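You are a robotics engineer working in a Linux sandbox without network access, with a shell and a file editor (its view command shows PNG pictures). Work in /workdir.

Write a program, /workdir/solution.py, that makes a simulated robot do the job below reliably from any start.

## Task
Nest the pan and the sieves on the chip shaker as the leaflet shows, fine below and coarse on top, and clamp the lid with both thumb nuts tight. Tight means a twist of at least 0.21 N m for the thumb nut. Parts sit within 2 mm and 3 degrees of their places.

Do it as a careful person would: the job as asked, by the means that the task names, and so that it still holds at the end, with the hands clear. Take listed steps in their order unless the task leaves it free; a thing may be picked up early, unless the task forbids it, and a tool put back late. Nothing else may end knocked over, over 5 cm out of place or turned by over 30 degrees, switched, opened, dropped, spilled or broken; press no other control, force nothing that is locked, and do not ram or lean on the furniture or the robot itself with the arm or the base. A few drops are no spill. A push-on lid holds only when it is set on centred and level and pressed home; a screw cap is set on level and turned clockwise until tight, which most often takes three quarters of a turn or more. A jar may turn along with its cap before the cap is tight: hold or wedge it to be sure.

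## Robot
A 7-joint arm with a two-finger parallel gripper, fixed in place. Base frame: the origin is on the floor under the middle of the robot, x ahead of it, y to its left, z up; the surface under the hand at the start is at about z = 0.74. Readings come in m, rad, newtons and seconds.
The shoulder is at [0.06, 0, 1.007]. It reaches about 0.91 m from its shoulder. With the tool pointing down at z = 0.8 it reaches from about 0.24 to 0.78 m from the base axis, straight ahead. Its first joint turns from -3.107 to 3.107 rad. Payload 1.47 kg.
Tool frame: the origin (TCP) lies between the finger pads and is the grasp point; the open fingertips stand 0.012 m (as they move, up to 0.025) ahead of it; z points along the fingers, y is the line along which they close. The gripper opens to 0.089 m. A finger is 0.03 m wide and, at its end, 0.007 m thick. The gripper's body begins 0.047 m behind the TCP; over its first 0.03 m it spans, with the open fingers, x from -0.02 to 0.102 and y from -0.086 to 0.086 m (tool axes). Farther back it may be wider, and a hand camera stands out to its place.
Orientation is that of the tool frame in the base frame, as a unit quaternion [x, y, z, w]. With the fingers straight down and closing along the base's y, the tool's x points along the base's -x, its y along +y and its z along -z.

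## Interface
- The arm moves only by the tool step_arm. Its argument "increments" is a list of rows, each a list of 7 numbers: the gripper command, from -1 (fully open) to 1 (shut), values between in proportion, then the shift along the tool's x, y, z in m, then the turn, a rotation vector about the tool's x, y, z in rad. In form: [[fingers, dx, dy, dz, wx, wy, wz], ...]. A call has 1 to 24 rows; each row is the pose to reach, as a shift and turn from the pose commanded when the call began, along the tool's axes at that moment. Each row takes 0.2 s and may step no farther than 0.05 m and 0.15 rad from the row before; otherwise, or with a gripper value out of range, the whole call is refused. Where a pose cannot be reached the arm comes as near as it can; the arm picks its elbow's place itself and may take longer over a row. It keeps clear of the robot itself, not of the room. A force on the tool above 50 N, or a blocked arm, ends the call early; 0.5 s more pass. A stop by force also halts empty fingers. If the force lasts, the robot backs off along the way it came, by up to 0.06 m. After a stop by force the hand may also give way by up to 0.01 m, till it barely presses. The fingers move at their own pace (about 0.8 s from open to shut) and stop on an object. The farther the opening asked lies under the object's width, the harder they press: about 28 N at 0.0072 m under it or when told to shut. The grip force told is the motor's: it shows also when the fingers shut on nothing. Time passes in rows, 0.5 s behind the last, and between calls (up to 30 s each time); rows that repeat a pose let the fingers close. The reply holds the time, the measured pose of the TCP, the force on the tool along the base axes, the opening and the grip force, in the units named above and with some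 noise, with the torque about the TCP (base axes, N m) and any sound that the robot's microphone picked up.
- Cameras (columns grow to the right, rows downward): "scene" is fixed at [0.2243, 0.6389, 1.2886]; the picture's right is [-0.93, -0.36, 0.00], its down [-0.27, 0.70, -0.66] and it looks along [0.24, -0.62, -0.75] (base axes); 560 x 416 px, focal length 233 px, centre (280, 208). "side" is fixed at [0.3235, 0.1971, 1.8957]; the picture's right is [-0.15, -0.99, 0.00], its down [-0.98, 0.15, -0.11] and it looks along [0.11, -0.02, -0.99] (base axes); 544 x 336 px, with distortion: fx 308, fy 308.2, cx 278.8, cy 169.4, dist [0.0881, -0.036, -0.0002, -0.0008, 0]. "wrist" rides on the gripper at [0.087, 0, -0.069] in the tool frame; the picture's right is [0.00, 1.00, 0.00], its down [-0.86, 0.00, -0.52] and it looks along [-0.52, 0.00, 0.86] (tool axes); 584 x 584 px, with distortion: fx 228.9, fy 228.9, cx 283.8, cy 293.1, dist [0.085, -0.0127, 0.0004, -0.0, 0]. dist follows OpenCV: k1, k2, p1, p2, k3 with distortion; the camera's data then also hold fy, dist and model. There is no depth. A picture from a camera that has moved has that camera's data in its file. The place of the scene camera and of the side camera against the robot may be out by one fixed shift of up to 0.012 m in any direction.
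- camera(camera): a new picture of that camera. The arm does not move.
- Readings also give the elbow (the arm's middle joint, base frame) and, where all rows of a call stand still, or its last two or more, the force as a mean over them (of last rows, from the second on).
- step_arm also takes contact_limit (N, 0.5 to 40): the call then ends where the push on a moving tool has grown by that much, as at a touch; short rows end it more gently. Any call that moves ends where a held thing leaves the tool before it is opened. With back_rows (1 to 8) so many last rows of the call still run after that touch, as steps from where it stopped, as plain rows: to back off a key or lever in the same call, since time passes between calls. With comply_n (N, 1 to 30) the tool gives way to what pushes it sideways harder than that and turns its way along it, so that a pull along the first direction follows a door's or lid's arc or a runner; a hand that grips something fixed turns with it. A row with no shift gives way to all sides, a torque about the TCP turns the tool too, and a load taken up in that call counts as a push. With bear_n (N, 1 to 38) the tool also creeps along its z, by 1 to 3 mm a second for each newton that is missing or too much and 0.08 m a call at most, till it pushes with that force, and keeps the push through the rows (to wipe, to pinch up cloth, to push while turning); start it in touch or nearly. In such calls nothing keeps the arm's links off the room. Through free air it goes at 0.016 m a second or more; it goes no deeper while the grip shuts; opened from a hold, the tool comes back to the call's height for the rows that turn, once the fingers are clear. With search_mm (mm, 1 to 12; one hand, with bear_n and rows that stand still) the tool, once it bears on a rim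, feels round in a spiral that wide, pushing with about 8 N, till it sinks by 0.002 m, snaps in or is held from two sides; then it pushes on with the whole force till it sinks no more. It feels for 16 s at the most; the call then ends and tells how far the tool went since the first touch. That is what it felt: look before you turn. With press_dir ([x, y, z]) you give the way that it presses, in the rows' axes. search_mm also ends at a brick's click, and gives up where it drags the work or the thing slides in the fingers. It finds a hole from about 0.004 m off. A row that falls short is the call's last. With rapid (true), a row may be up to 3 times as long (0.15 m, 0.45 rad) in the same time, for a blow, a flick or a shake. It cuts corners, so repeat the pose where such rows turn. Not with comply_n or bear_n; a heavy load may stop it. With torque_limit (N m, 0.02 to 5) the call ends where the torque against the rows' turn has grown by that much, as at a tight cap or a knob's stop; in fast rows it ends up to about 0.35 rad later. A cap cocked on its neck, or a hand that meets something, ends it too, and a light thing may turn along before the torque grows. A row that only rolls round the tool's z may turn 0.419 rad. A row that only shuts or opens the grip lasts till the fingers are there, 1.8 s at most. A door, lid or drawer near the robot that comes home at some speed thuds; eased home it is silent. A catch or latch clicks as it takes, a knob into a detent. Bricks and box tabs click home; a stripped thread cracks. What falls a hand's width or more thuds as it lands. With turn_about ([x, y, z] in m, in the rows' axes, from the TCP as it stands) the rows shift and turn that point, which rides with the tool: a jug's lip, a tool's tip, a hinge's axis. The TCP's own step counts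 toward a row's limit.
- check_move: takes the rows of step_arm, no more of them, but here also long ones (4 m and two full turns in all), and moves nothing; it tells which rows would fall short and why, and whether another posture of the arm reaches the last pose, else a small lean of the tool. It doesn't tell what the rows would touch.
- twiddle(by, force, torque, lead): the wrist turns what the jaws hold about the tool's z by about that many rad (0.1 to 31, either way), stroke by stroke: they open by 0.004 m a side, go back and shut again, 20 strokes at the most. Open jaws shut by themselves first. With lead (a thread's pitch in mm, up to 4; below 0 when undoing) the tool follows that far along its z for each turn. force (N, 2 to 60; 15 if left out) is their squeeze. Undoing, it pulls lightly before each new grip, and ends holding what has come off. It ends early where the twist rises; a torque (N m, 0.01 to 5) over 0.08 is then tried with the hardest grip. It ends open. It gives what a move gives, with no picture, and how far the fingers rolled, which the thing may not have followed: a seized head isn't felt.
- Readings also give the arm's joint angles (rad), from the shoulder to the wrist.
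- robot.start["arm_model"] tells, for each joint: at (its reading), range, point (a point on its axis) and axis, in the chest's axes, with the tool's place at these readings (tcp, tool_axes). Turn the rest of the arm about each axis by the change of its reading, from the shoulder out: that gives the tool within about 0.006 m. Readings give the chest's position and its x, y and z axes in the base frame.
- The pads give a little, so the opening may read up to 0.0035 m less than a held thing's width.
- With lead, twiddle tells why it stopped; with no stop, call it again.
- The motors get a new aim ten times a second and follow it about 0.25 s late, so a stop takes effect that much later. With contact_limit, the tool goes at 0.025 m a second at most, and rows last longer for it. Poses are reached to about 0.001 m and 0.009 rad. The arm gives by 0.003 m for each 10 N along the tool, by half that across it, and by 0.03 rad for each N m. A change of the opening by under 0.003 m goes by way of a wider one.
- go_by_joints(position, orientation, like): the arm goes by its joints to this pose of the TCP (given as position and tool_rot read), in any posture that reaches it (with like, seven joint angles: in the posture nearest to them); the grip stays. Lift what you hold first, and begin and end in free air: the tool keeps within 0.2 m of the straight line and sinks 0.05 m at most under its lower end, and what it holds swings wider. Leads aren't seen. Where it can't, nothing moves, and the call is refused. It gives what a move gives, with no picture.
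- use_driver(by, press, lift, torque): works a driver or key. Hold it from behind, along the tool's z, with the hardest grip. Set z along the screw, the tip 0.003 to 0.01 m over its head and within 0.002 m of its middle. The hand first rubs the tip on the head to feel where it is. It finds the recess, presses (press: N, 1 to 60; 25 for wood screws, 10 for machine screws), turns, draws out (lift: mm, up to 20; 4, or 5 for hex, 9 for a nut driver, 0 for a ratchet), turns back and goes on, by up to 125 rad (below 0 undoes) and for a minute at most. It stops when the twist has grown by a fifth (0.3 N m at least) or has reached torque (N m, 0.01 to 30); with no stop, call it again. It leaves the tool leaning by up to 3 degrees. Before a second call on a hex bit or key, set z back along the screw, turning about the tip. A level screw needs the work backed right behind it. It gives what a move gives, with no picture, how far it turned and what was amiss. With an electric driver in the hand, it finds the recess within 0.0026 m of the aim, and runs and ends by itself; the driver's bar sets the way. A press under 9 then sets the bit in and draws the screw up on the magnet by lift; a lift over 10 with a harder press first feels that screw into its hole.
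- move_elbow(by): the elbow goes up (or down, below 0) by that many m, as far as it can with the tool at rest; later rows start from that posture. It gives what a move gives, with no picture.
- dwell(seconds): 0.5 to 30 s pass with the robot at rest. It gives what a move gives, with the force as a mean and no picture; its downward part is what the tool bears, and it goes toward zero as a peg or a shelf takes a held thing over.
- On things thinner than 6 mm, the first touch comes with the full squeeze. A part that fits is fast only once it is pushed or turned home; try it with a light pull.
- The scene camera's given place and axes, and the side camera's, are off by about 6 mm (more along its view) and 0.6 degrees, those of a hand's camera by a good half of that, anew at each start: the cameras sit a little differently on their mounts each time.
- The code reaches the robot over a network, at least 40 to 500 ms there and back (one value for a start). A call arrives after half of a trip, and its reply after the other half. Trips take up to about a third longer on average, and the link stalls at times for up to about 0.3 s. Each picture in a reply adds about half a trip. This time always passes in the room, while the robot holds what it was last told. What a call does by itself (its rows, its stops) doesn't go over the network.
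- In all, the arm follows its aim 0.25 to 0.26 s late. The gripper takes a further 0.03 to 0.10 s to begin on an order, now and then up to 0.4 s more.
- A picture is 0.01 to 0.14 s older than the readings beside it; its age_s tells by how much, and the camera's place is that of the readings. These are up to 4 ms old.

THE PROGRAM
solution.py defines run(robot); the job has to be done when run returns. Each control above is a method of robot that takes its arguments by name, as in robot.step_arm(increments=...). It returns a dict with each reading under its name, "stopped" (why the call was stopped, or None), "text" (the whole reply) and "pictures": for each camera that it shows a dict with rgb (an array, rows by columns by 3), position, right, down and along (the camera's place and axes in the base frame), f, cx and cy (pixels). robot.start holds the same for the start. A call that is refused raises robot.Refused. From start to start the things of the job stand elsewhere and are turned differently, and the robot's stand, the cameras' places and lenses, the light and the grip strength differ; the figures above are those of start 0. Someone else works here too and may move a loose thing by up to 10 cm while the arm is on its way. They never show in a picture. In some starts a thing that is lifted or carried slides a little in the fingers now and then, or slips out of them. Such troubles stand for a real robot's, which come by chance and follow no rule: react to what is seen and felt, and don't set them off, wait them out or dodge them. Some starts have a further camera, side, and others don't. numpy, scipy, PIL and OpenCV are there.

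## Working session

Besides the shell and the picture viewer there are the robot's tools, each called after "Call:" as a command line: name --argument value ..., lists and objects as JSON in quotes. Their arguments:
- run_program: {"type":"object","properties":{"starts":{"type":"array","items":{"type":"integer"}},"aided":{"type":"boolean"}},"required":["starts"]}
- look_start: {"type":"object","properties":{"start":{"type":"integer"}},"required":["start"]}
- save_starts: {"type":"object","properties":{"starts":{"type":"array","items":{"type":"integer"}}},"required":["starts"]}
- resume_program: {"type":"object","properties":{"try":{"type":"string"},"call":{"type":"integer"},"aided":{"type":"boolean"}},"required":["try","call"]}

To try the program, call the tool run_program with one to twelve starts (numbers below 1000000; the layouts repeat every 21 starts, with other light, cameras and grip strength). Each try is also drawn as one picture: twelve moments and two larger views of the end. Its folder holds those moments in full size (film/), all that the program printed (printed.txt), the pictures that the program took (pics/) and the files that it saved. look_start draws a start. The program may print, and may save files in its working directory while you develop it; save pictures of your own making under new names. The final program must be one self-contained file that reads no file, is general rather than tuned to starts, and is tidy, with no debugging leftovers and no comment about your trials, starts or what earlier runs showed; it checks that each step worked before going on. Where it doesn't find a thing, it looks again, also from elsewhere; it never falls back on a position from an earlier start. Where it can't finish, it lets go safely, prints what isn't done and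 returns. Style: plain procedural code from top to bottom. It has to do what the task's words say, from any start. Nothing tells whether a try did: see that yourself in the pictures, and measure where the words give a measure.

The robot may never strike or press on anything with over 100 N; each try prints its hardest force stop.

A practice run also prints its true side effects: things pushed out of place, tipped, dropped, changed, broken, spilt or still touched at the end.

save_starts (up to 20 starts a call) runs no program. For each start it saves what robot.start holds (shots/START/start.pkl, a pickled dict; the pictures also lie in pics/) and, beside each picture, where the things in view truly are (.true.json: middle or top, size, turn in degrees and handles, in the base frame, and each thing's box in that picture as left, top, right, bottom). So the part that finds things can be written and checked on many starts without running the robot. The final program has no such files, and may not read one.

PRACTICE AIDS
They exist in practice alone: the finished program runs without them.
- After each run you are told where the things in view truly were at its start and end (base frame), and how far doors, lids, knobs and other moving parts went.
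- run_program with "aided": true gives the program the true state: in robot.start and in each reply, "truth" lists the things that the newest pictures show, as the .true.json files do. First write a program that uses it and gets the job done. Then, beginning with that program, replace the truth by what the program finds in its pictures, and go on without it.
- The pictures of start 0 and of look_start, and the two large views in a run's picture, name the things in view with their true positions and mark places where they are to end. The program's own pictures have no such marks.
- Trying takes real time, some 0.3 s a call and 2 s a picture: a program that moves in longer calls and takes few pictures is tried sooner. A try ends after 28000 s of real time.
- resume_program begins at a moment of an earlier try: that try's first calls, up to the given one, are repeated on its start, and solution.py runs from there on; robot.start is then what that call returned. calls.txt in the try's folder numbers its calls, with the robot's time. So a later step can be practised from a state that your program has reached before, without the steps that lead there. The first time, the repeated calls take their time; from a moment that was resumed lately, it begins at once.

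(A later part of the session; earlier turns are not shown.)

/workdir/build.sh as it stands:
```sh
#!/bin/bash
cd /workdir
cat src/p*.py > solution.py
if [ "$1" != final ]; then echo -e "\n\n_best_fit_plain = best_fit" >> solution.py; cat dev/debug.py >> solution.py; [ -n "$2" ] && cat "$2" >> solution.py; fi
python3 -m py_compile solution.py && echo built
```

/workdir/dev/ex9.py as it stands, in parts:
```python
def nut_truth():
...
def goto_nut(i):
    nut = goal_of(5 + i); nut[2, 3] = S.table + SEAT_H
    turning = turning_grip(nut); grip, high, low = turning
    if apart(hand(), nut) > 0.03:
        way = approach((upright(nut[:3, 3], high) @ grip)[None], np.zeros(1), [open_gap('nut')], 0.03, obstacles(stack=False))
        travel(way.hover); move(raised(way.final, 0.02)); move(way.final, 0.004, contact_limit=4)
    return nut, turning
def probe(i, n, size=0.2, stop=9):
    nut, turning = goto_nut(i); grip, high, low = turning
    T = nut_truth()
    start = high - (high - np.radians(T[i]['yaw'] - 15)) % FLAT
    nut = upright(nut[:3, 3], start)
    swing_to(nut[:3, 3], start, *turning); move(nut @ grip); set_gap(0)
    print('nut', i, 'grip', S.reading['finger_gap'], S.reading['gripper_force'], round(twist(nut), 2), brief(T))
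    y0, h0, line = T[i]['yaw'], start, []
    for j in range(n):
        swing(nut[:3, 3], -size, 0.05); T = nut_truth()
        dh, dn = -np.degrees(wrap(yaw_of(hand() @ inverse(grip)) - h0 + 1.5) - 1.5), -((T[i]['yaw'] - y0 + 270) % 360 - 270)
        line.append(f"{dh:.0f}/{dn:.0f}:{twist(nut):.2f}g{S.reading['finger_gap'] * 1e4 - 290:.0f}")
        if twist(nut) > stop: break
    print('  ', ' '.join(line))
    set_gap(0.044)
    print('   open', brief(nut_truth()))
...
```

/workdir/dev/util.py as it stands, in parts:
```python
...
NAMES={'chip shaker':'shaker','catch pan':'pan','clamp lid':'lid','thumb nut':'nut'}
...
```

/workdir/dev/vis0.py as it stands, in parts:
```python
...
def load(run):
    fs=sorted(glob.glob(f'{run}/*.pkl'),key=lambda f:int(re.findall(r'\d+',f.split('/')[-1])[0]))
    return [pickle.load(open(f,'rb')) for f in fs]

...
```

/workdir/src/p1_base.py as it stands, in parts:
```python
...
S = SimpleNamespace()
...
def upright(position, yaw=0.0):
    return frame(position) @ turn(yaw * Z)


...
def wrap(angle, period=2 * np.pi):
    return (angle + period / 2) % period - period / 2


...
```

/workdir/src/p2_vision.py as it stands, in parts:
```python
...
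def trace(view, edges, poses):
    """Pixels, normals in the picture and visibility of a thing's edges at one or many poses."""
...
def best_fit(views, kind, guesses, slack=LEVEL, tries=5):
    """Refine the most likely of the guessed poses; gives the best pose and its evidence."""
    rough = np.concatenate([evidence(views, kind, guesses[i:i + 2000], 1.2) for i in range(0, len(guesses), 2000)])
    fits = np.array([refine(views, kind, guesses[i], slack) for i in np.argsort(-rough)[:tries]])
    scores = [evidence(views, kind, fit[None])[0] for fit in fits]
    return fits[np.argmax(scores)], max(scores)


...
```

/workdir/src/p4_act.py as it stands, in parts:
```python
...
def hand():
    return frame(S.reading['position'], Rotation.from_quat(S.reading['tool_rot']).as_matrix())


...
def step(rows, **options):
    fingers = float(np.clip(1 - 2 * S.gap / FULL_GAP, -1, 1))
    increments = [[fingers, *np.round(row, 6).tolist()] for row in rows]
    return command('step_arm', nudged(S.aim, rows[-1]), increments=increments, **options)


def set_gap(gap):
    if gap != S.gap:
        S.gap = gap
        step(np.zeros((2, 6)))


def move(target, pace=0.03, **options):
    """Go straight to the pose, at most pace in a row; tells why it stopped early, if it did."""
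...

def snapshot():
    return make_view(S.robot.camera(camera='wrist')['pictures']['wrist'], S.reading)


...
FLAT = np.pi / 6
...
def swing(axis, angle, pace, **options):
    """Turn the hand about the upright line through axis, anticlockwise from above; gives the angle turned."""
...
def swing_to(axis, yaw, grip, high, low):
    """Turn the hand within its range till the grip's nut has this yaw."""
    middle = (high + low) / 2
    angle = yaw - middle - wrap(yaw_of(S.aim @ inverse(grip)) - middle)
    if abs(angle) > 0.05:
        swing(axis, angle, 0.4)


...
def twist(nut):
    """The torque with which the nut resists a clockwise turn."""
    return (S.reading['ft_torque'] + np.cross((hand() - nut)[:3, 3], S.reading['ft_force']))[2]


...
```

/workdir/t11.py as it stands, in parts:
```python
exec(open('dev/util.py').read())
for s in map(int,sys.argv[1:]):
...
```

```bash
cd /workdir; cat > t20.py <<'EOF'
import pickle,glob,sys,re,numpy as np
for r in sorted(glob.glob(sys.argv[1])):
    tr=open(r+'/trace.txt').read()
    if '> tighten' not in tr: continue
    V=[pickle.load(open(f,'rb')) for f in sorted(glob.glob(r+'/v*.pkl'))]
    gf=np.median([d['state']['gripper_force'] for d in V if d['S']['held']=='nut'])
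    out=[]
    for d in V:
        if d['S']['held']=='nut' and d['where'][-3]=='start_nut':
            h=np.array(d['state']['position'])
            t=min((t for t in d['truth'] if t['name']=='thumb nut'),key=lambda t:np.linalg.norm(t['centre']-h))
            e=None
            for d2 in V:
                for u in d2['truth']:
                    if u['name']=='thumb nut' and np.linalg.norm(np.subtract(u['centre'],t['centre'])[:2])<0.01: e=u
            out.append((t['yaw']-e['yaw'])%360)
    ends=re.findall(r'< tighten  = <\S+ \S+ (\S+)',tr); starts=re.findall(r'< start_nut  = <\S+ \S+ (\S+)',tr)
    print(r,'grip',gf,'true turn mod 360',out,'table',round(V[-1]['S']['table'],4),ends)
EOF
python3 t20.py 'runs/01[46]_*'; grep -h -A14 "> start_nut" runs/016_start3/trace.txt | grep "step\|look" | sed -E "s/ M \[[^]]*\]//" | cut -c1-250 | head -24
```

```text
runs/014_start1 grip 28.0 true turn mod 360 [] table 0.7406 ['0.9358', '0.9363', '0.9358']
runs/014_start18 grip 27.7 true turn mod 360 [] table 0.7384 ['0.9336', '0.9341', '0.9336']
runs/014_start5 grip 27.9 true turn mod 360 [] table 0.7379 ['0.9331', '0.9336', '0.9331']
runs/016_start12 grip 27.799999999999997 true turn mod 360 [358.0, 176.0] table 0.7388 ['0.9334', '0.9338', '0.9329']
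runs/016_start15 grip 26.9 true turn mod 360 [26.0, 17.0, 3.0, 353.0, 208.0] table 0.739 ['0.9331', '0.9339', '0.9325']
runs/016_start2 grip 27.95 true turn mod 360 [0.0, 99.0] table 0.7386 ['0.9338', '0.9334', '0.9334']
runs/016_start3 grip 27.7 true turn mod 360 [0.0, 87.0] table 0.7398 ['0.9346', '0.9344', '0.9346']
runs/016_start5 grip 27.8 true turn mod 360 [0.0, 148.0] table 0.7384 ['0.9332', '0.9336', '0.9331']
runs/016_start7 grip 24.0 true turn mod 360 [359.0, 133.0] table 0.7394 ['0.9342', '0.9340', '0.9338']
runs/016_start8 grip 25.7 true turn mod 360 [0.0, 114.0] table 0.7398 ['0.9346', '0.9337', '0.9344']
 255.2 #162     look 49  thumb nut[0.694, -0.362, 1.008]y68.0t0
 256.7 #163    step 3  <0.6907 -0.3623 0.9878 y-6.1 t17.1 v> e [-0.8, -0.6, -0.6] F [0.4, 0.7, -0.3] g 0.0289  
 256.7 #164    look 50  thumb nut[0.692, -0.362, 0.966]y68.0t0
 257.9 #165    step 2  <0.6919 -0.3618 0.9804 y-6.1 t17.1 v> e [0.4, -0.1, -1.0] F [1.1, -0.3, -1.0] g 0.0289  
 259.8 #166    step 11 {'contact_limit': 3} <0.6913 -0.3623 0.9764 y-6.1 t17.2 v> e [-0.2, -0.6, 9.0] F [-0.1, -0.2, -0.4] g 0.0289 stopped in row 6: the force on the tool changed by 
 484.3 #277     look 54  thumb nut[0.665, -0.221, 1.012]y-75.0t1
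 485.8 #278    step 3  <0.6648 -0.2203 0.9849 y88.7 t0.3 v> e [0.5, -0.1, -0.4] F [0.3, -0.2, -0.2] g 0.0287  
 485.8 #279    look 55  thumb nut[0.665, -0.221, 0.967]y-75.0t1
 487.1 #280    step 2  <0.6653 -0.2208 0.9774 y88.7 t0.2 v> e [1.0, -0.6, -0.9] F [0.2, 0.3, -0.3] g 0.0287  
 489.2 #281    step 11 {'contact_limit': 3} <0.6641 -0.2205 0.9695 y88.7 t0.2 v> e [-0.2, -0.3, 5.2] F [-0.7, -0.5, 1.2] g 0.0287 stopped in row 8: the force on the tool changed by 
```

```bash
cd /workdir; python3 - <<'EOF'
s=open('dev/ex9.py').read()
s=s[:s.index('def probe')]
s+='''
POS = {0: -286.0, 1: -288.0}; LAST = {0: 2.0, 1: 83.0}
def upd():
    T = nut_truth()
    for i in (0, 1):
        if i in T:
            POS[i] += (LAST[i] - T[i]['yaw'] + 100) % 360 - 100; LAST[i] = T[i]['yaw']
    return T
def drive(i, to, size=None):
    nut, turning = goto_nut(i); grip, high, low = turning
    upd()
    start = high - (high - np.radians(LAST[i] - 15)) % FLAT
    nut = upright(nut[:3, 3], start)
    swing_to(nut[:3, 3], start, *turning); move(nut @ grip); set_gap(0)
    line = [f'{twist(nut):.2f}']
    left = np.radians(to - POS[i])
    n = 1 if size is None else max(1, int(round(abs(np.degrees(left)) / size)))
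    for j in range(n):
        swing(nut[:3, 3], -left / n, 0.05 if size else 0.2); T = upd()
        tw = [twist(nut)]
        if size:
            for _ in range(2): step(np.zeros((1, 6))); tw.append(twist(nut))
        line.append(f"({POS[0]:.0f},{POS[1]:.0f}):{np.mean(tw):.2f}g{S.reading['finger_gap'] * 1e4 - 290:.0f}")
    set_gap(0.044); upd()
    print('nut', i, ' '.join(line), f"open ({POS[0]:.0f},{POS[1]:.0f})")
def run(robot):
    d = _pickle.load(open('/workdir/runs/016_start12/v046.pkl', 'rb'))
    for k, v in d['S'].items(): setattr(S, k, v)
    S.robot, S.reading, S.gap, S.held = robot, robot.start, 0.044, None
    S.aim = hand()
    drive(1, -150); drive(1, -20); drive(0, -150); drive(0, -20)
    PLAN()
'''
open('dev/ex10.py','w').write(s+'''
def PLAN():
    drive(0, 15, 5); drive(1, 15, 5); drive(0, 30, 5); drive(1, 30, 5); drive(0, 45, 5); drive(1, 45, 5); drive(0, 60, 5); drive(1, 60, 5)
    drive(1, 0, 10); drive(0, 70, 5)
''')
open('dev/ex11.py','w').write(s+'''
def PLAN():
    drive(0, -120); drive(1, 110, 10); drive(0, -20, 20); drive(0, 30, 4); drive(1, 130, 4); drive(0, 30, 4)
''')
EOF
./build.sh dbg dev/ex10.py
```

```text
built
```

Call:
resume_program --try "016_start12" --call 262 --aided true

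```text
start 12: the program ran to its end; ended at 792 s after 315 calls; force stops 0; side effects: none; picture: runs/018_start12/film.png
truly, at the start (base frame, m): chip shaker middle [0.552, -0.224, 0.844], turned -170.0 degrees; catch pan middle [0.804, -0.38, 0.761], turned -112.0 degrees; fine sieve middle [0.678, 0.267, 0.761], turned -38.0 degrees; medium sieve middle [0.5, -0.41, 0.761], turned -15.0 degrees; coarse sieve middle [0.732, 0.063, 0.761], turned -17.0 degrees; clamp lid middle [0.484, 0.049, 0.755], turned -23.0 degrees; thumb nut middle [0.701, -0.305, 0.748], turned -42.0 degrees; thumb nut middle [0.576, -0.51, 0.748], turned 31.0 degrees
truly, at the end (base frame, m): chip shaker middle [0.552, -0.224, 0.844], turned -170.0 degrees; catch pan middle [0.552, -0.224, 0.807], turned 19.0 degrees; fine sieve middle [0.553, -0.224, 0.841], turned -74.0 degrees; medium sieve middle [0.554, -0.224, 0.875], turned -6.0 degrees; coarse sieve middle [0.555, -0.225, 0.909], turned -51.0 degrees; clamp lid middle [0.551, -0.225, 0.945], turned -170.0 degrees; thumb nut middle [0.623, -0.212, 0.944], turned 17.0 degrees; thumb nut middle [0.481, -0.236, 0.944], turned 153.0 degrees; leaflet middle [0.982, -0.056, 0.873], turned -94.0 degrees
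nut 1 0.02 (-286,-150):-0.03g-3 open (-286,-150)
nut 1 -0.04 (-286,-20):0.01g1 open (-286,-20)
nut 0 -0.01 (-150,-20):-0.04g-1 open (-150,-20)
nut 0 0.03 (-21,-20):0.04g0 open (-21,-20)
nut 0 0.02 (-16,-20):0.03g-1 (-10,-20):0.06g-1 (-6,-20):0.06g-1 (0,-20):0.03g-1 (5,-20):0.04g-1 (10,-20):0.05g-1 (15,-20):0.08g-1 open (15,-20)
nut 1 -0.04 (15,-15):0.03g-2 (15,-11):0.04g-2 (15,-6):0.05g-2 (15,-1):0.07g-2 (15,4):0.11g-2 (15,9):0.07g-2 (15,14):0.14g-2 open (15,14)
nut 0 0.01 (19,14):0.11g-2 (24,14):0.11g-2 (28,14):0.17g1 open (28,14)
nut 1 -0.01 (28,18):0.23g-3 (28,23):0.15g2 (28,27):0.17g2 open (28,28)
nut 0 -0.07 (28,28):0.23g2 (32,28):0.14g6 (35,28):0.12g6 open (35,28)
nut 1 0.05 (35,28):0.19g6 (35,28):0.15g6 (35,28):0.03g10 open (35,28)
nut 0 0.03 (36,28):0.23g1 (36,28):0.19g5 (36,28):0.13g10 (36,28):0.05g7 (36,28):-0.01g7 open (36,28)
nut 1 0.01 (36,28):0.22g-1 (36,29):0.10g5 (36,29):0.10g11 (36,29):0.04g8 (36,29):-0.08g2 (36,29):0.18g-4 open (36,29)
nut 1 -0.07 (36,21):-0.12g-2 (36,11):-0.08g-2 (36,2):-0.06g2 open (36,2)
nut 0 -0.00 (39,2):0.10g-2 (43,2):0.15g0 (47,2):0.22g0 (51,2):0.15g0 (55,2):0.17g0 (58,2):0.17g6 (59,2):0.14g6 open (59,2)
```

```bash
cd /workdir; ./build.sh dbg dev/ex11.py
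```

```text
built
```

Call:
resume_program --try "016_start12" --call 262 --aided true

```text
start 12: the program ran to its end; ended at 766 s after 283 calls; force stops 0; side effects: none; picture: runs/019_start12/film.png
truly, at the start (base frame, m): chip shaker middle [0.552, -0.224, 0.844], turned -170.0 degrees; catch pan middle [0.804, -0.38, 0.761], turned -112.0 degrees; fine sieve middle [0.678, 0.267, 0.761], turned -38.0 degrees; medium sieve middle [0.5, -0.41, 0.761], turned -15.0 degrees; coarse sieve middle [0.732, 0.063, 0.761], turned -17.0 degrees; clamp lid middle [0.484, 0.049, 0.755], turned -23.0 degrees; thumb nut middle [0.701, -0.305, 0.748], turned -42.0 degrees; thumb nut middle [0.576, -0.51, 0.748], turned 31.0 degrees
truly, at the end (base frame, m): chip shaker middle [0.552, -0.224, 0.844], turned -170.0 degrees; catch pan middle [0.552, -0.224, 0.807], turned 18.0 degrees; fine sieve middle [0.553, -0.224, 0.841], turned -74.0 degrees; medium sieve middle [0.554, -0.224, 0.875], turned -6.0 degrees; coarse sieve middle [0.555, -0.225, 0.909], turned -51.0 degrees; clamp lid middle [0.552, -0.225, 0.945], turned -171.0 degrees; thumb nut middle [0.623, -0.212, 0.944], turned 74.0 degrees; thumb nut middle [0.481, -0.236, 0.944], turned 59.0 degrees; leaflet middle [0.982, -0.056, 0.873], turned -94.0 degrees
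nut 1 0.01 (-286,-150):-0.02g-2 open (-286,-150)
nut 1 -0.02 (-286,-21):0.07g-2 open (-286,-21)
nut 0 0.01 (-150,-21):0.02g-4 open (-150,-21)
nut 0 -0.02 (-20,-21):0.01g-4 open (-20,-21)
nut 0 0.01 (-120,-21):0.07g-2 open (-120,-21)
nut 1 -0.02 (-120,-10):0.03g-1 (-120,0):0.02g-1 (-120,10):0.04g-1 (-120,20):0.03g-1 (-120,30):0.05g-1 (-120,40):0.02g-1 (-120,49):0.14g-1 (-120,58):0.20g2 (-120,66):0.07g2 (-120,75):0.13g2 (-120,84):0.18g7 (-120,88):0.10g7 (-120,89):0.03g7 open (-120,89)
nut 0 0.03 (-101,89):0.10g-2 (-81,89):0.12g-2 (-61,89):0.16g-2 (-42,89):0.13g2 (-23,89):0.23g2 open (-23,89)
nut 0 0.02 (-22,89):0.23g0 (-19,89):0.24g0 (-16,89):0.19g0 (-15,89):0.17g3 (-12,89):0.10g3 (-8,89):0.16g3 (-5,89):0.13g3 (-2,89):0.13g3 (1,89):0.16g3 (1,89):0.08g10 (1,89):0.08g7 (1,89):-0.02g1 (1,89):0.09g-2 open (1,89)
nut 1 0.05 (1,89):0.19g3 (1,89):0.15g5 (1,89):0.07g5 (1,89):0.06g12 (1,89):-0.08g4 (1,89):-0.04g3 (1,88):0.00g-3 (1,91):0.09g-3 (1,95):0.07g-3 (1,97):0.22g2 open (1,96)
nut 0 0.02 (1,96):0.25g1 (1,96):0.18g3 (1,96):0.13g3 (2,96):0.07g10 (2,96):0.11g6 (2,96):-0.02g6 (2,96):0.01g3 open (2,96)
```

```bash
cd /workdir; cat > tr.sh <<'EOF'
#!/bin/bash
# tr.sh run from to : compact trace
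awk -v a=$2 -v b=$3 '{n=substr($2,2)+0} n>=a && n<=b' runs/$1/trace.txt | sed -E "s/ M \[[^]]*\]//; s/ +/ /g; s/mean force: \[[^]]*\]//; s/stopped in row ([0-9]+): the (force|torque)[^|]*/STOP\1 /; s/'contact_limit': /c/; s/'torque_limit': /t/; s/0\.([0-9]{4})/.\1/g" | grep -v "< best_fit.*XX" | cut -c1-${4:-190}
EOF
chmod +x tr.sh; grep -n "> insert\|< see_on\|> grasp\|Lost" runs/016_start6/trace.txt | cut -c1-130 | head -20; ./tr.sh 016_start6 44 66
```

```text
33:  38.9 #16     > grasp [nut, <0.7670 -0.3080 0.7388 y8.7 t0.0>, way(<0.7660 -0.3068 0.7684 y-51.3 t17.2 v> c0.005)]
66:  72.3 #35     > grasp [pan, <0.3109 -0.3279 0.7388 y0.0 t0.0>, way(<0.3459 -0.2929 0.7828 y-45.0 t0.0 v> c0.039)]
89:  91.9 #47     > insert [<0.6235 -0.2055 0.7848 y-95.1 t0.0>, 0.0080]
106: 109.2 #60     < see_on_stack  = None
107: 109.2 #60    ! stack Lost()
108: 109.2 #60   ! fit_part Lost()
118: 114.6 #62     > grasp [pan, <0.6235 -0.2055 0.7848 y-95.1 t0.0>, way(<0.5786 -0.2263 0.8288 y-65.1 t0.0 v> c0.013)]
131: 129.9 #71     ! grasp Lost()
132: 129.9 #71    ! fetch Lost()
133: 129.9 #71   ! fit_part Lost()
142: 132.2 #72     > grasp [pan, <0.6235 -0.2055 0.7848 y-95.1 t0.0>, way(<0.5786 -0.2263 0.8288 y-65.1 t0.0 v> c0.013)]
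146: 137.1 #74     ! grasp Lost()
147: 137.1 #74    ! fetch Lost()
148: 137.1 #74   ! fit_part Lost()
157: 139.3 #75     > grasp [pan, <0.6235 -0.2055 0.7848 y-95.1 t0.0>, way(<0.5786 -0.2263 0.8288 y-65.1 t0.0 v> c0.013)]
170: 156.7 #84     ! grasp Lost()
171: 156.7 #84    ! fetch Lost()
172: 156.7 #84   ! fit_part Lost()
181: 159.0 #85     > grasp [pan, <0.6235 -0.2055 0.7848 y-95.1 t0.0>, way(<0.5786 -0.2263 0.8288 y-65.1 t0.0 v> c0.013)]
185: 164.0 #87     ! grasp Lost()
 85.9 #44 look 12 catch pan[0.312, -0.325, 0.817]y-80.0t0
 85.9 #44 < best_fit = [<.3113 -.3254 .7949 y-44.8 t0.0>, .7368]
 85.9 #44 load [-0. .0482 .0433] axis [ .0017 -.0006 -1. ] True
 88.5 #45 step 8 <.3466 -.2933 1.0277 y-45.2 t0.2 v> e [0.7, -0.4, -1.1] F [0.0, 0.4, -1.5] g .0043 
 88.5 #45 > stack [0]
 88.5 #45 > bring [0]
 91.9 #46 go_b 0 <.6718 -.2097 1.0289 y-94.9 t0.2 v> e [0.3, -0.0, 0.1] F [-0.4, -1.1, -1.2] g .0043 
 91.9 #47 look 13 catch pan[0.624, -0.206, 1.008]y-130.0t0
 91.9 #47 < best_fit = [<.6239 -.2058 .9855 y-94.9 t0.2>, .7453]
 91.9 #47 load [0. .0481 .0434] axis [ .0013 .0015 -1. ] True
 91.9 #47 < best_fit = [<.6233 -.2054 .7388 y-79.8 t0.0>, .6695]
 91.9 #47 < shaker_stays = True
 91.9 #47 < bring = <.6235 -.2055 .7848 y-95.1 t0.0>
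 91.9 #47 > insert [<.6235 -.2055 .7848 y-95.1 t0.0>, .0080]
 94.6 #48 step 8 <.6723 -.2104 .8476 y-94.9 t0.2 v> e [0.8, -0.8, -0.5] F [-0.4, -0.6, -1.4] g .0043 
 94.6 #49 look 14 catch pan[0.624, -0.206, 0.824]y-129.0t0
 94.6 #49 < best_fit = [<.6243 -.2065 .8016 y-94.9 t0.3>, .4478]
 94.6 #49 load [0. .0481 .0434] axis [ .0013 .0015 -1. ] False
 96.0 #50 step 2 <.6715 -.2104 .8389 y-94.9 t0.2 v> e [0.0, -0.8, -0.2] F [-0.5, -0.6, -0.7] g .0043 
 98.3 #51 step 9 {c3} <.6716 -.2096 .8308 y-94.9 t0.1 v> e [0.1, -0.0, 3.7] F [-0.6, 0.2, 0.6] g .0043 STOP9 
 100.2 #52 step 2 {c3} <.6708 -.2089 .8309 y-94.8 t0.1 v> e [-0.7, 0.7, 0.1] F [-0.3, 0.2, 0.5] g .0043 
 101.5 #53 step 4 {c3} <.6722 -.2094 .8310 y-94.9 t0.1 v> e [0.7, 0.2, 4.0] F [0.4, 0.5, -0.8] g .0043 STOP3 
 102.5 #54 step 2 {c3} <.6708 -.2093 .8308 y-94.9 t0.1 v> e [-0.7, 0.3, -0.2] F [-0.5, 0.6, 0.3] g .0043 
 103.8 #55 step 4 {c3} <.6711 -.2095 .8308 y-94.9 t0.1 v> e [-0.4, 0.1, 3.5] F [0.0, 0.8, 0.8] g .0043 STOP3 
 104.9 #56 step 2 {c3} <.6711 -.2095 .8308 y-94.9 t0.1 v> e [-0.4, 0.1, 0.0] F [-0.2, -0.5, 0.4] g .0043 
 106.1 #57 step 4 {c3} <.6718 -.2092 .8310 y-94.9 t0.1 v> e [0.3, 0.4, 3.9] F [-0.4, -0.6, 0.5] g .0043 STOP3 
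 107.5 #58 step 2 <.6719 -.2092 .8310 y-94.8 t0.2 v> e [0.0, -0.1, 0.1] F [0.0, 1.3, -0.2] g .0298 
 109.2 #59 step 5 <.6717 -.2090 .8809 y-94.9 t0.2 v> e [-0.2, 0.1, 0.0] F [-0.1, 0.3, -0.7] g .0298 
 109.2 #60 look 15 catch pan[0.624, -0.205, 0.807]y-129.0t0
 109.2 #60 < best_fit = [<.6242 -.2051 .7843 y-95.1 t0.2>, .5296]
 109.2 #60 < see_on_stack = None
 109.2 #60 ! stack Lost()
 109.2 #60 ! fit_part Lost()
 109.2 #60 > get_clear [pan]
 111.6 #61 step 6 <.6711 -.2092 1.0291 y-94.9 t0.3 v> e [-0.8, -0.1, 0.3] F [0.6, 0.0, 0.3] g .0298 
 111.6 #61 > fit_part [0]
 111.6 #61 > fetch [pan, <.6235 -.2055 .7848 y-80.1 t0.0>, <.6235 -.2055 .7848 y-80.1 t0.0>]
 111.6 #61 > locate [pan, <.6235 -.2055 .7848 y-80.1 t0.0>, <.6235 -.2055 .7848 y-80.1 t0.0>]
 111.6 #61 < choose_grip [pan, <.6235 -.2055 .7848 y-95.1 t0.0>, <.6235 -.2055 .7848 y-80.1 t0.0>] = way(<.5786 -.2263 .8288 y-65.1 t0.0 v> c0.013)
 114.6 #62 go_b 0 <.5789 -.2260 1.0287 y-65.3 t0.3 v> e [0.3, 0.3, -0.1] F [-0.7, -0.2, 0.1] g .0298 
 114.6 #62 < locate = <.6235 -.2055 .7848 y-95.1 t0.0>
 114.6 #62 < choose_grip [pan, <.6235 -.2055 .7848 y-95.1 t0.0>, <.6235 -.2055 .7848 y-80.1 t0.0>] = way(<.5786 -.2263 .8288 y-65.1 t0.0 v> c0.013)
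 114.6 #62 > grasp [pan, <.6235 -.2055 .7848 y-95.1 t0.0>, way(<.5786 -.2263 .8288 y-65.1 t0.0 v> c0.013)]
 117.8 #63 step 6 <.5780 -.2266 .8816 y-65.4 t0.2 v> e [-0.6, -0.3, -2.2] F [-0.5, 0.3, 1.1] g .0298 
 117.8 #64 look 16 
 117.8 #64 < best_fit = [<.6243 -.2053 .7848 y-95.2 t0.0>, .5566]
 119.2 #65 step 2 <.5793 -.2262 .8644 y-64.9 t0.4 v> e [-0.1, -0.0, 0.6] F [-0.5, -0.9, -0.6] g .0298 
 121.6 #66 step 9 {c4} <.5802 -.2260 .8307 y-64.9 t0.4 v> e [0.8, 0.2, 1.9] F [0.4, -1.1, 0.1] g .0298 
```

```bash
cd /workdir; cat > t21.py <<'EOF'
exec(open('dev/util.py').read())
import collections
R=collections.defaultdict(list)
for r in sorted(sum((glob.glob(a) for a in sys.argv[1:]),[])):
    L=open(r+'/trace.txt').read().split('\n')
    for i,l in enumerate(L):
        m=re.search(r' look (\d+) ',l)
        if not m: continue
        d=pickle.load(open(f'{r}/v{int(m.group(1)):03d}.pkl','rb')); w=[x for x in d['where'] if x not in('look','snapshot','<lambda>')][-1]
        k=d['S']['held']
        fit=re.search(r'best_fit  = \[<(\S+) (\S+) (\S+) y(\S+) t(\S+)>, (\S+)\]',L[i+1])
        if not fit: continue
        v=list(map(float,fit.groups()))
        kind=k or {'stack':d['S']['left'][0] if d['S']['left'] else '', 'grasp':d['S']['left'][0] if d['S']['left'] else '','see_nut':'nut'}.get(w)
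        if not kind: continue
        ts=[t for t in d['truth'] if NAMES.get(t['name'],t['name'])==kind]
        if not ts: continue
        t=min(ts,key=lambda t:np.linalg.norm(np.subtract(t['centre'],v[:3])))
        if t['tilt']>2: continue
        e=np.subtract(v[:3],t['centre'])+[0,0,t['size'][2]/2]
        if np.linalg.norm(e)>0.02: continue
        R[(kind if kind in('pan','lid','nut') else 'sieve','held' if k else '',w)].append([*(e*1000),v[5],(d['S']['table']-0.74)*1000,np.degrees(wrap(np.radians(v[3]-t['yaw']+15),FLAT)) if kind=='nut' else 0, v[4]])
for k,v in sorted(R.items()):
    v=np.array(v); print(k,len(v),'err',v[:,:3].mean(0).round(1),'sd',v[:,:3].std(0).round(1),'maxxy',np.hypot(v[:,0],v[:,1]).max().round(1),'score',np.percentile(v[:,3],[0,10,50]).round(2),'table',v[:,4].mean().round(1),'z-t sd',(v[:,2]-v[:,4]).std().round(1),'yaw',np.percentile(v[:,5],[0,10,90,100]).round(0),'tilt',v[:,6].max())
EOF
python3 t21.py 'runs/014_*' 'runs/016_*'
```

```text
('lid', '', 'grasp') 17 err [-0.1 -0.  -1. ] sd [0.4 0.5 0.7] maxxy 1.1 score [0.74 0.75 0.79] table -0.9 z-t sd 0.0 yaw [0. 0. 0. 0.] tilt 0.0
('lid', '', 'stack') 17 err [-0.2  0.1 -1.1] sd [0.4 0.5 0.7] maxxy 1.2 score [0.7  0.71 0.74] table -0.9 z-t sd 0.5 yaw [0. 0. 0. 0.] tilt 1.4
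('lid', 'held', 'bring') 15 err [-0.  -0.3 -1. ] sd [0.6 0.8 0.8] maxxy 1.9 score [0.55 0.71 0.74] table -1.0 z-t sd 0.4 yaw [0. 0. 0. 0.] tilt 4.4
('lid', 'held', 'grasp') 17 err [-0.  -0.1 -0.9] sd [0.6 0.6 0.7] maxxy 1.2 score [0.66 0.67 0.72] table -0.9 z-t sd 0.7 yaw [0. 0. 0. 0.] tilt 1.4
('lid', 'held', 'insert') 20 err [ 0.   0.1 -0.9] sd [0.6 0.6 0.6] maxxy 1.6 score [0.56 0.66 0.73] table -0.9 z-t sd 0.3 yaw [0. 0. 0. 0.] tilt 1.3
('nut', '', 'grasp') 43 err [-0.5 -0.  -1.1] sd [0.4 0.5 0.8] maxxy 1.4 score [0.76 0.78 0.82] table -1.1 z-t sd 0.0 yaw [-4. -2.  1.  4.] tilt 0.0
('nut', '', 'see_nut') 58 err [ 0.   0.  -0.5] sd [0.4 0.4 0.7] maxxy 1.3 score [0.76 0.78 0.82] table -1.0 z-t sd 0.6 yaw [-10.  -5.   2.  11.] tilt 0.0
('nut', 'held', 'bring') 31 err [-0.2 -0.2 -1. ] sd [0.4 0.6 0.9] maxxy 2.1 score [0.71 0.8  0.84] table -1.1 z-t sd 0.8 yaw [-2. -1.  1.  2.] tilt 2.5
('nut', 'held', 'grasp') 42 err [-0.2  0.1 -0.8] sd [1.2 0.8 1. ] maxxy 7.9 score [0.72 0.76 0.81] table -1.1 z-t sd 1.0 yaw [-2. -1.  1.  1.] tilt 25.3
('nut', 'held', 'insert') 10 err [-0.3 -0.4 -1.2] sd [0.5 0.3 1. ] maxxy 1.1 score [0.8  0.81 0.85] table -1.2 z-t sd 0.7 yaw [-0. -0.  1.  1.] tilt 1.9
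('nut', 'held', 'set_aside') 10 err [-0.2 -0.5 -1.3] sd [0.4 0.4 0.7] maxxy 1.3 score [0.77 0.78 0.83] table -1.9 z-t sd 0.4 yaw [-1. -1.  1.  1.] tilt 2.5
('nut', 'held', 'shaker_views') 33 err [ 0.2 -0.  -1.5] sd [0.6 0.5 0.6] maxxy 1.6 score [0.76 0.78 0.83] table -1.4 z-t sd 0.7 yaw [-1. -1.  1.  1.] tilt 2.4
('nut', 'held', 'start_nut') 17 err [-0.4 -0.6 -0.9] sd [0.3 0.5 0.7] maxxy 1.7 score [0.69 0.79 0.82] table -0.9 z-t sd 0.6 yaw [-2. -1.  1.  3.] tilt 2.8
('pan', '', 'grasp') 32 err [ 0.2  0.  -0.8] sd [0.4 0.3 0.7] maxxy 1.2 score [0.52 0.55 0.7 ] table -0.8 z-t sd 0.0 yaw [0. 0. 0. 0.] tilt 0.0
('pan', '', 'stack') 23 err [ 0.2  0.  -0.3] sd [1.  0.5 1. ] maxxy 3.1 score [0.49 0.51 0.58] table -0.9 z-t sd 0.9 yaw [0. 0. 0. 0.] tilt 2.1
('pan', 'held', 'bring') 21 err [-0.1  0.2 -0.4] sd [0.3 0.6 0.8] maxxy 1.4 score [0.68 0.73 0.74] table -0.8 z-t sd 0.6 yaw [0. 0. 0. 0.] tilt 0.4
('pan', 'held', 'grasp') 24 err [-0.1 -0.1 -0.3] sd [0.3 0.4 0.9] maxxy 0.9 score [0.42 0.47 0.7 ] table -0.8 z-t sd 0.6 yaw [0. 0. 0. 0.] tilt 0.6
('pan', 'held', 'insert') 25 err [-0.2  0.  -0.5] sd [0.4 0.4 0.8] maxxy 1.0 score [0.43 0.46 0.57] table -0.9 z-t sd 0.5 yaw [0. 0. 0. 0.] tilt 0.7
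('sieve', '', 'grasp') 58 err [-0.1 -0.3 -0.9] sd [0.5 0.4 0.7] maxxy 2.1 score [0.56 0.67 0.72] table -0.9 z-t sd 0.2 yaw [0. 0. 0. 0.] tilt 6.1
('sieve', '', 'stack') 56 err [-0.1 -0.  -0.6] sd [0.5 0.4 0.6] maxxy 2.3 score [0.53 0.57 0.72] table -1.0 z-t sd 0.4 yaw [0. 0. 0. 0.] tilt 8.4
('sieve', 'held', 'bring') 54 err [-0.2 -0.2 -0.5] sd [0.4 0.5 0.7] maxxy 1.3 score [0.68 0.72 0.75] table -1.0 z-t sd 0.6 yaw [0. 0. 0. 0.] tilt 2.1
('sieve', 'held', 'grasp') 40 err [-0.1 -0.1 -0.6] sd [0.4 0.3 0.7] maxxy 1.0 score [0.67 0.73 0.77] table -1.0 z-t sd 0.6 yaw [0. 0. 0. 0.] tilt 2.3
('sieve', 'held', 'insert') 56 err [-0.1 -0.  -0.5] sd [0.6 0.5 0.8] maxxy 3.3 score [0.44 0.48 0.72] table -1.0 z-t sd 0.5 yaw [0. 0. 0. 0.] tilt 4.6
('sieve', 'held', 'shaker_views') 3 err [-0.1 -0.7  0.2] sd [0.2 0.  0.6] maxxy 0.8 score [0.65 0.67 0.74] table -1.1 z-t sd 0.6 yaw [0. 0. 0. 0.] tilt 0.5
```

```bash
cd /workdir; grep -n "> insert\|< see_on\|> start_nut\|set_aside \[" runs/016_start15/trace.txt | cut -c1-130 | head -20; python3 - <<'EOF'
import re
for s in (12,15):
    L=open(f'/workdir/runs/016_start{s}/trace.txt').read().split('\n')
    p=False
    for l in L:
        if '> insert' in l: p=True; print(s,l[14:].strip()[:60])
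        if p and ' step ' in l: print('   ',re.sub(r' M \[.*?\]| y\S+ t\S+ v| g \S+|mean.*|: the force.*','',l[14:]).strip().replace("{'contact_limit': 3}",'c')[:110])
        if p and (' look ' in l or 'load' in l): print('   ',l[14:].strip()[:130])
        if '< see_on' in l: p=False; print('   ',l[14:].strip())
        if '> insert' in l and '0.8868' in l: pass
EOF
```

```text
56:  63.1 #28     > insert [<0.6632 -0.1472 0.7850 y12.6 t0.0>, 0.0080]
72:  80.3 #40     < see_on_stack  = <0.6637 -0.1471 0.7855 y12.5 t0.3>
107: 104.8 #54     > insert [<0.6632 -0.1472 0.8190 y-2.4 t0.0>, 0.0080]
124: 124.5 #67     < see_on_stack  = None
155: 141.4 #77     > insert [<0.6632 -0.1472 0.8190 y-2.4 t0.0>, 0.0080]
166: 151.8 #84     < see_on_stack  = None
197: 168.5 #94     > insert [<0.6632 -0.1472 0.8190 y-2.4 t0.0>, 0.0080]
208: 179.1 #101    < see_on_stack  = <0.6638 -0.1470 0.8199 y-2.4 t0.1>
242: 200.2 #114    > insert [<0.6632 -0.1472 0.8530 y12.6 t0.0>, 0.0080]
253: 210.5 #121    < see_on_stack  = <0.6635 -0.1475 0.8540 y12.5 t0.4>
288: 233.6 #135    > insert [<0.6632 -0.1472 0.8870 y-2.4 t0.0>, 0.0080]
299: 243.8 #142    < see_on_stack  = <0.6636 -0.1471 0.8876 y-2.4 t0.2>
334: 266.9 #156    > insert [<0.6632 -0.1472 0.9290 y-167.4 t0.0>, 0.0140]
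347: 280.8 #165    < see_on_stack  = <0.6622 -0.1476 0.9296 y-167.7 t1.0>
373: 299.7 #177   > start_nut [5]
560: 603.0 #303   > start_nut [6]
12 > insert [<0.5523 -0.2236 0.7848 y24.6 t0.0>, 0.0080]
    step 7  <0.5739 -0.2682 0.8494> e [0.9, -0.5, -0.4] F [0.6, 0.2, -0.7]
    look 10  catch pan[0.553, -0.224, 0.826]y19.0t0
    load [-0.0011 -0.0485  0.0449] axis [ 0.0136 -0.0017 -0.9999] True
    step 2  <0.5734 -0.2678 0.8397> e [0.5, -0.1, -0.9] F [-0.1, 0.1, -1.5]
    step 9 c <0.5733 -0.2679 0.8303> e [0.4, -0.2, 1.7] F [-0.3, 0.3, 1.8]
    step 2  <0.5729 -0.2676 0.8288> e [0.0, 0.1, 0.2] F [-0.1, 0.3, -1.0]
    step 5  <0.5727 -0.2673 0.8783> e [-0.2, 0.4, -0.3] F [0.6, 0.2, 0.3]
    look 11  catch pan[0.553, -0.224, 0.807]y19.0t0
    < see_on_stack  = <0.5526 -0.2238 0.7855 y24.6 t0.1>
12 > insert [<0.5523 -0.2236 0.8188 y-5.4 t0.0>, 0.0080]
    step 6  <0.5568 -0.1757 0.8822> e [-0.1, -0.5, -0.2] F [-1.0, 0.4, -0.6]
    look 16  fine sieve[0.552, -0.224, 0.86]y-73.0t0
    load [-0.      0.0486  0.0437] axis [ 0.0003 -0.0009 -1.    ] True
    step 2  <0.5567 -0.1757 0.8733> e [-0.2, -0.4, -0.2] F [0.1, 0.1, 0.0]
    step 10 c <0.5574 -0.1755 0.8630> e [0.5, -0.2, 1.5] F [0.1, -0.3, -0.1] stopped in row 10
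    step 2  <0.5575 -0.1755 0.8630> e [0.1, -0.0, -0.0] F [0.9, 0.2, 0.9]
    step 5  <0.5574 -0.1759 0.9134> e [0.0, -0.4, 0.4] F [0.2, 0.1, -0.1]
    look 17  fine sieve[0.553, -0.224, 0.841]y-73.0t0
    < see_on_stack  = <0.5525 -0.2239 0.8193 y-5.4 t0.3>
12 > insert [<0.5523 -0.2236 0.8528 y-35.4 t0.0>, 0.0080]
    step 5  <0.5802 -0.1852 0.9165> e [-0.7, -0.6, -0.2] F [0.3, -0.2, -0.4]
    look 22  medium sieve[0.552, -0.224, 0.894]y-6.0t0
    load [-0.0005  0.0485  0.0438] axis [-0.0023 -0.0013 -1.    ] True
    step 2  <0.5810 -0.1853 0.9079> e [0.1, -0.7, 0.3] F [0.3, 0.5, -0.7]
    step 9 c <0.5809 -0.1851 0.8972> e [-0.0, -0.5, 1.6] F [-0.1, 0.4, -0.4] stopped in row 9
    step 2  <0.5810 -0.1851 0.8972> e [0.1, 0.1, -0.1] F [0.4, 0.1, 0.5]
    step 5  <0.5805 -0.1861 0.9472> e [-0.4, -0.9, -0.1] F [0.4, -0.4, -0.3]
    look 23  medium sieve[0.552, -0.224, 0.875]y-6.0t0
    < see_on_stack  = <0.5519 -0.2244 0.8531 y-35.4 t0.3>
12 > insert [<0.5523 -0.2236 0.8868 y-20.4 t0.0>, 0.0080]
    step 4  <0.5696 -0.1789 0.9511> e [0.4, -0.3, 0.4] F [0.2, -0.5, -0.4]
    look 28  coarse sieve[0.553, -0.224, 0.929]y-53.0t0
    load [-0.      0.0481  0.0438] axis [-0.0019 -0.0004 -1.    ] True
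    step 2  <0.5699 -0.1790 0.9419> e [0.7, -0.4, 0.3] F [0.1, -0.3, -0.9]
    step 9 c <0.5693 -0.1782 0.9313> e [0.1, 0.4, 1.7] F [-0.3, -0.8, 0.5]
    step 2  <0.5688 -0.1783 0.9298> e [-0.4, 0.3, 0.2] F [0.1, -0.2, 0.1]
    step 5  <0.5689 -0.1790 0.9796> e [-0.3, -0.4, 0.0] F [0.0, 0.2, 0.3]
    look 29  coarse sieve[0.552, -0.223, 0.909]y-53.0t0
    < see_on_stack  = <0.5523 -0.2236 0.8873 y-20.5 t0.2>
12 > insert [<0.5523 -0.2236 0.9288 y-170.4 t0.0>, 0.0140]
    step 3  <0.5519 -0.2227 0.9891> e [-0.3, 0.5, 0.4] F [-0.3, 0.5, -1.8]
    look 34  clamp lid[0.552, -0.223, 0.971]y-171.0t1
    load [ 0.001  -0.0005  0.0339] axis [-0.0134 -0.0075 -0.9999] True
    step 2  <0.5504 -0.2231 0.9802> e [-1.0, 0.1, 0.5] F [0.3, 1.0, -1.1]
    step 13 c <0.5520 -0.2230 0.9632> e [0.6, 0.2, 1.5] F [1.4, 0.2, -0.5] stopped in row 13
    step 2  <0.5519 -0.2230 0.9633> e [0.1, 0.0, -0.1] F [0.2, -0.2, 0.1]
    step 5  <0.5514 -0.2228 1.0126> e [-0.4, 0.2, -0.8] F [0.3, -0.1, 0.2]
    look 35  clamp lid[0.552, -0.223, 0.945]y-171.0t0
    < see_on_stack  = <0.5516 -0.2233 0.9286 y-171.2 t1.0>
15 > insert [<0.6632 -0.1472 0.7850 y12.6 t0.0>, 0.0080]
    step 7  <0.6765 -0.1940 0.8505> e [1.1, 0.5, -0.6] F [-0.5, 0.0, -0.5]
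    look 10  catch pan[0.665, -0.147, 0.826]y100.0t0
    load [-0.0014 -0.0487  0.046 ] axis [-0.004  -0.0004 -1.    ] True
    step 2  <0.6758 -0.1940 0.8419> e [0.4, 0.4, -0.1] F [0.9, 0.1, -1.0]
    step 9 c <0.6757 -0.1940 0.8372> e [0.3, 0.4, 7.2] F [-1.4, 0.9, -1.5] stopped in row 5
    step 2  <0.6758 -0.1942 0.8412> e [-0.1, -0.1, 0.5] F [-0.3, 0.0, -1.2]
    step 2  <0.6760 -0.1944 0.8433> e [-0.4, -0.6, 1.3] F [0.0, -0.4, -0.3]
    step 9 c <0.6756 -0.1942 0.8320> e [-0.8, -0.4, 2.0] F [0.2, 0.8, -0.4] stopped in row 9
    step 2 c <0.6759 -0.1945 0.8325> e [0.5, -0.1, -0.5] F [-0.6, 0.0, -0.9]
    step 3 c <0.6758 -0.1943 0.8318> e [0.4, 0.1, 1.4] F [0.0, 0.8, 0.3] stopped in row 3
    step 2  <0.6758 -0.1943 0.8319> e [0.0, 0.1, 0.2] F [0.1, 0.4, -0.4]
    step 5  <0.6758 -0.1945 0.8817> e [0.0, -0.1, -0.0] F [-0.5, -0.7, -0.3]
    look 11  catch pan[0.664, -0.147, 0.807]y100.0t0
    < see_on_stack  = <0.6637 -0.1471 0.7855 y12.5 t0.3>
15 > insert [<0.6632 -0.1472 0.8190 y-2.4 t0.0>, 0.0080]
    step 6  <0.6638 -0.0989 0.8869> e [-0.6, -0.5, -1.5] F [-0.5, 0.7, -0.8]
    look 16  fine sieve[0.663, -0.147, 0.859]y-28.0t0
    load [0.0013 0.0485 0.049 ] axis [-0.0007  0.004  -1.    ] True
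    step 2  <0.6633 -0.0982 0.8779> e [-0.8, 0.3, -0.9] F [0.2, -0.3, -0.4]
    step 10 c <0.6646 -0.0984 0.8690> e [0.5, 0.1, 2.2] F [-0.4, -0.1, 1.2] stopped in row 10
    step 3 c <0.6641 -0.0980 0.8699> e [0.0, 0.5, 0.1] F [0.0, -0.5, -0.9]
    step 3 c <0.6647 -0.0981 0.8691> e [0.6, 0.4, 2.3] F [0.5, -0.5, 2.5]
    step 4 c <0.6634 -0.0985 0.8694> e [-0.7, 0.0, -0.4] F [0.2, 0.2, -1.2]
    step 3 c <0.6639 -0.0985 0.8690> e [-0.2, 0.0, 1.7] F [-1.0, -0.1, 2.6]
    step 4 c <0.6637 -0.0984 0.8694> e [-0.4, 0.1, -0.4] F [0.6, -0.1, -0.8]
    step 3 c <0.6644 -0.0988 0.8689> e [0.3, -0.3, 1.6] F [-1.7, -0.3, 1.7]
    step 2  <0.6640 -0.0986 0.8678> e [-0.1, -0.1, 0.5] F [-0.4, -0.3, -0.4]
    step 5  <0.6644 -0.0988 0.9177> e [0.3, -0.3, 0.4] F [-0.2, -0.5, -0.1]
    look 17  catch pan[0.663, -0.147, 0.807]y100.0t0 fine sieve[0.664, -0.147, 0.841]y-28.0t0
    < see_on_stack  = None
15 > insert [<0.6632 -0.1472 0.8190 y-2.4 t0.0>, 0.0080]
    step 6  <0.6648 -0.0997 0.8833> e [0.2, -1.2, 0.9] F [1.6, -0.3, -0.8]
    look 21  fine sieve[0.664, -0.148, 0.861]y-27.0t0
    load [0.0008 0.0488 0.0434] axis [ 0.0004 -0.001  -1.    ] False
    step 2  <0.6645 -0.0987 0.8736> e [-0.1, -0.2, 0.2] F [0.2, 0.3, -0.3]
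    step 9 c <0.6650 -0.0987 0.8632> e [0.4, -0.2, 1.8] F [0.5, -0.2, -0.3] stopped in row 9
    step 2  <0.6650 -0.0987 0.8632> e [0.1, -0.0, -0.1] F [-0.5, 0.2, -0.3]
    step 5  <0.6652 -0.0988 0.9126> e [0.3, -0.1, -0.7] F [0.1, -0.3, -0.1]
    look 22
    < see_on_stack  = None
15 > insert [<0.6632 -0.1472 0.8190 y-2.4 t0.0>, 0.0080]
    step 6  <0.6644 -0.0977 0.8808> e [-0.4, 0.8, -0.9] F [-0.1, -0.4, -1.0]
    look 26  fine sieve[0.664, -0.146, 0.86]y-27.0t0
    load [0.0005 0.0487 0.0426] axis [-0.0001 -0.0006 -1.    ] True
    step 2  <0.6646 -0.0987 0.8726> e [-0.1, -0.2, -0.1] F [-0.7, -0.1, -0.2]
    step 9 c <0.6649 -0.0983 0.8625> e [0.2, 0.2, 1.8] F [1.2, 0.3, 0.1] stopped in row 9
    step 2  <0.6649 -0.0983 0.8625> e [0.2, 0.0, 0.0] F [-0.3, 0.5, -0.3]
    step 5  <0.6653 -0.0984 0.9125> e [0.6, -0.1, 0.0] F [-1.2, 0.1, 0.0]
    look 27
    < see_on_stack  = <0.6638 -0.1470 0.8199 y-2.4 t0.1>
15 > insert [<0.6632 -0.1472 0.8530 y12.6 t0.0>, 0.0080]
    step 5  <0.6524 -0.1000 0.9168> e [0.2, -0.3, 0.4] F [1.0, 0.0, -0.4]
    look 32  medium sieve[0.664, -0.147, 0.894]y145.0t0
    load [0.0006 0.0487 0.0433] axis [ 0.0007  0.0014 -1.    ] True
    step 2  <0.6521 -0.0999 0.9074> e [-0.1, -0.1, 0.2] F [0.2, 0.3, -0.5]
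    step 10 c <0.6526 -0.0999 0.8970> e [0.4, -0.1, 1.8] F [-1.2, -0.6, 0.4] stopped in row 10
    step 2  <0.6526 -0.1000 0.8970> e [-0.2, -0.2, 0.1] F [-0.1, -0.3, 0.7]
    step 5  <0.6518 -0.0999 0.9475> e [-1.0, -0.1, 0.6] F [-0.2, 0.6, 0.3]
    look 33  medium sieve[0.664, -0.147, 0.875]y145.0t0
    < see_on_stack  = <0.6635 -0.1475 0.8540 y12.5 t0.4>
15 > insert [<0.6632 -0.1472 0.8870 y-2.4 t0.0>, 0.0080]
    step 4  <0.6656 -0.0986 0.9498> e [-0.2, 0.5, -0.4] F [-1.0, -0.2, -0.8]
    look 38  coarse sieve[0.664, -0.146, 0.928]y74.0t0
    load [-0.0003  0.0483  0.0432] axis [-0.0011 -0.0005 -1.    ] True
    step 2  <0.6659 -0.0985 0.9412> e [0.1, 0.5, 0.0] F [0.3, 0.1, -0.8]
    step 10 c <0.6661 -0.0988 0.9310> e [0.3, 0.2, 1.8] F [0.3, 0.4, 0.9] stopped in row 10
    step 2  <0.6661 -0.0987 0.9311> e [0.0, 0.2, 0.4] F [-0.7, 0.4, 0.2]
    step 5  <0.6667 -0.0989 0.9806> e [0.6, -0.0, -0.1] F [0.5, 0.4, 0.2]
    look 39  coarse sieve[0.664, -0.147, 0.909]y75.0t0
    < see_on_stack  = <0.6636 -0.1471 0.8876 y-2.4 t0.2>
15 > insert [<0.6632 -0.1472 0.9290 y-167.4 t0.0>, 0.0140]
    step 3  <0.6619 -0.1473 0.9894> e [-0.7, -0.4, 0.4] F [0.6, -0.8, -2.4]
    look 44  clamp lid[0.662, -0.148, 0.971]y-168.0t0
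    load [ 0.0007 -0.0005  0.0339] axis [-0.0031 -0.0068 -1.    ] True
    step 2  <0.6620 -0.1473 0.9800> e [-0.4, -0.5, 0.0] F [0.0, -0.1, -1.7]
    step 13 c <0.6625 -0.1467 0.9640> e [0.1, 0.1, 2.0] F [0.1, 1.4, 0.9] stopped in row 13
    step 3 c <0.6619 -0.1467 0.9656> e [-0.5, 0.1, 0.6] F [-0.4, 0.5, -2.5]
    step 4 c <0.6620 -0.1468 0.9638> e [-0.4, -0.0, 2.5] F [-0.1, -0.4, 0.2] stopped in row 4
    step 2  <0.6619 -0.1468 0.9639> e [-0.1, -0.1, 0.2] F [-0.7, 0.6, 0.6]
    step 5  <0.6621 -0.1466 1.0135> e [0.1, 0.1, -0.2] F [-0.3, -0.7, -0.6]
    look 45  clamp lid[0.662, -0.148, 0.945]y-168.0t0
    < see_on_stack  = <0.6622 -0.1476 0.9296 y-167.7 t1.0>
```

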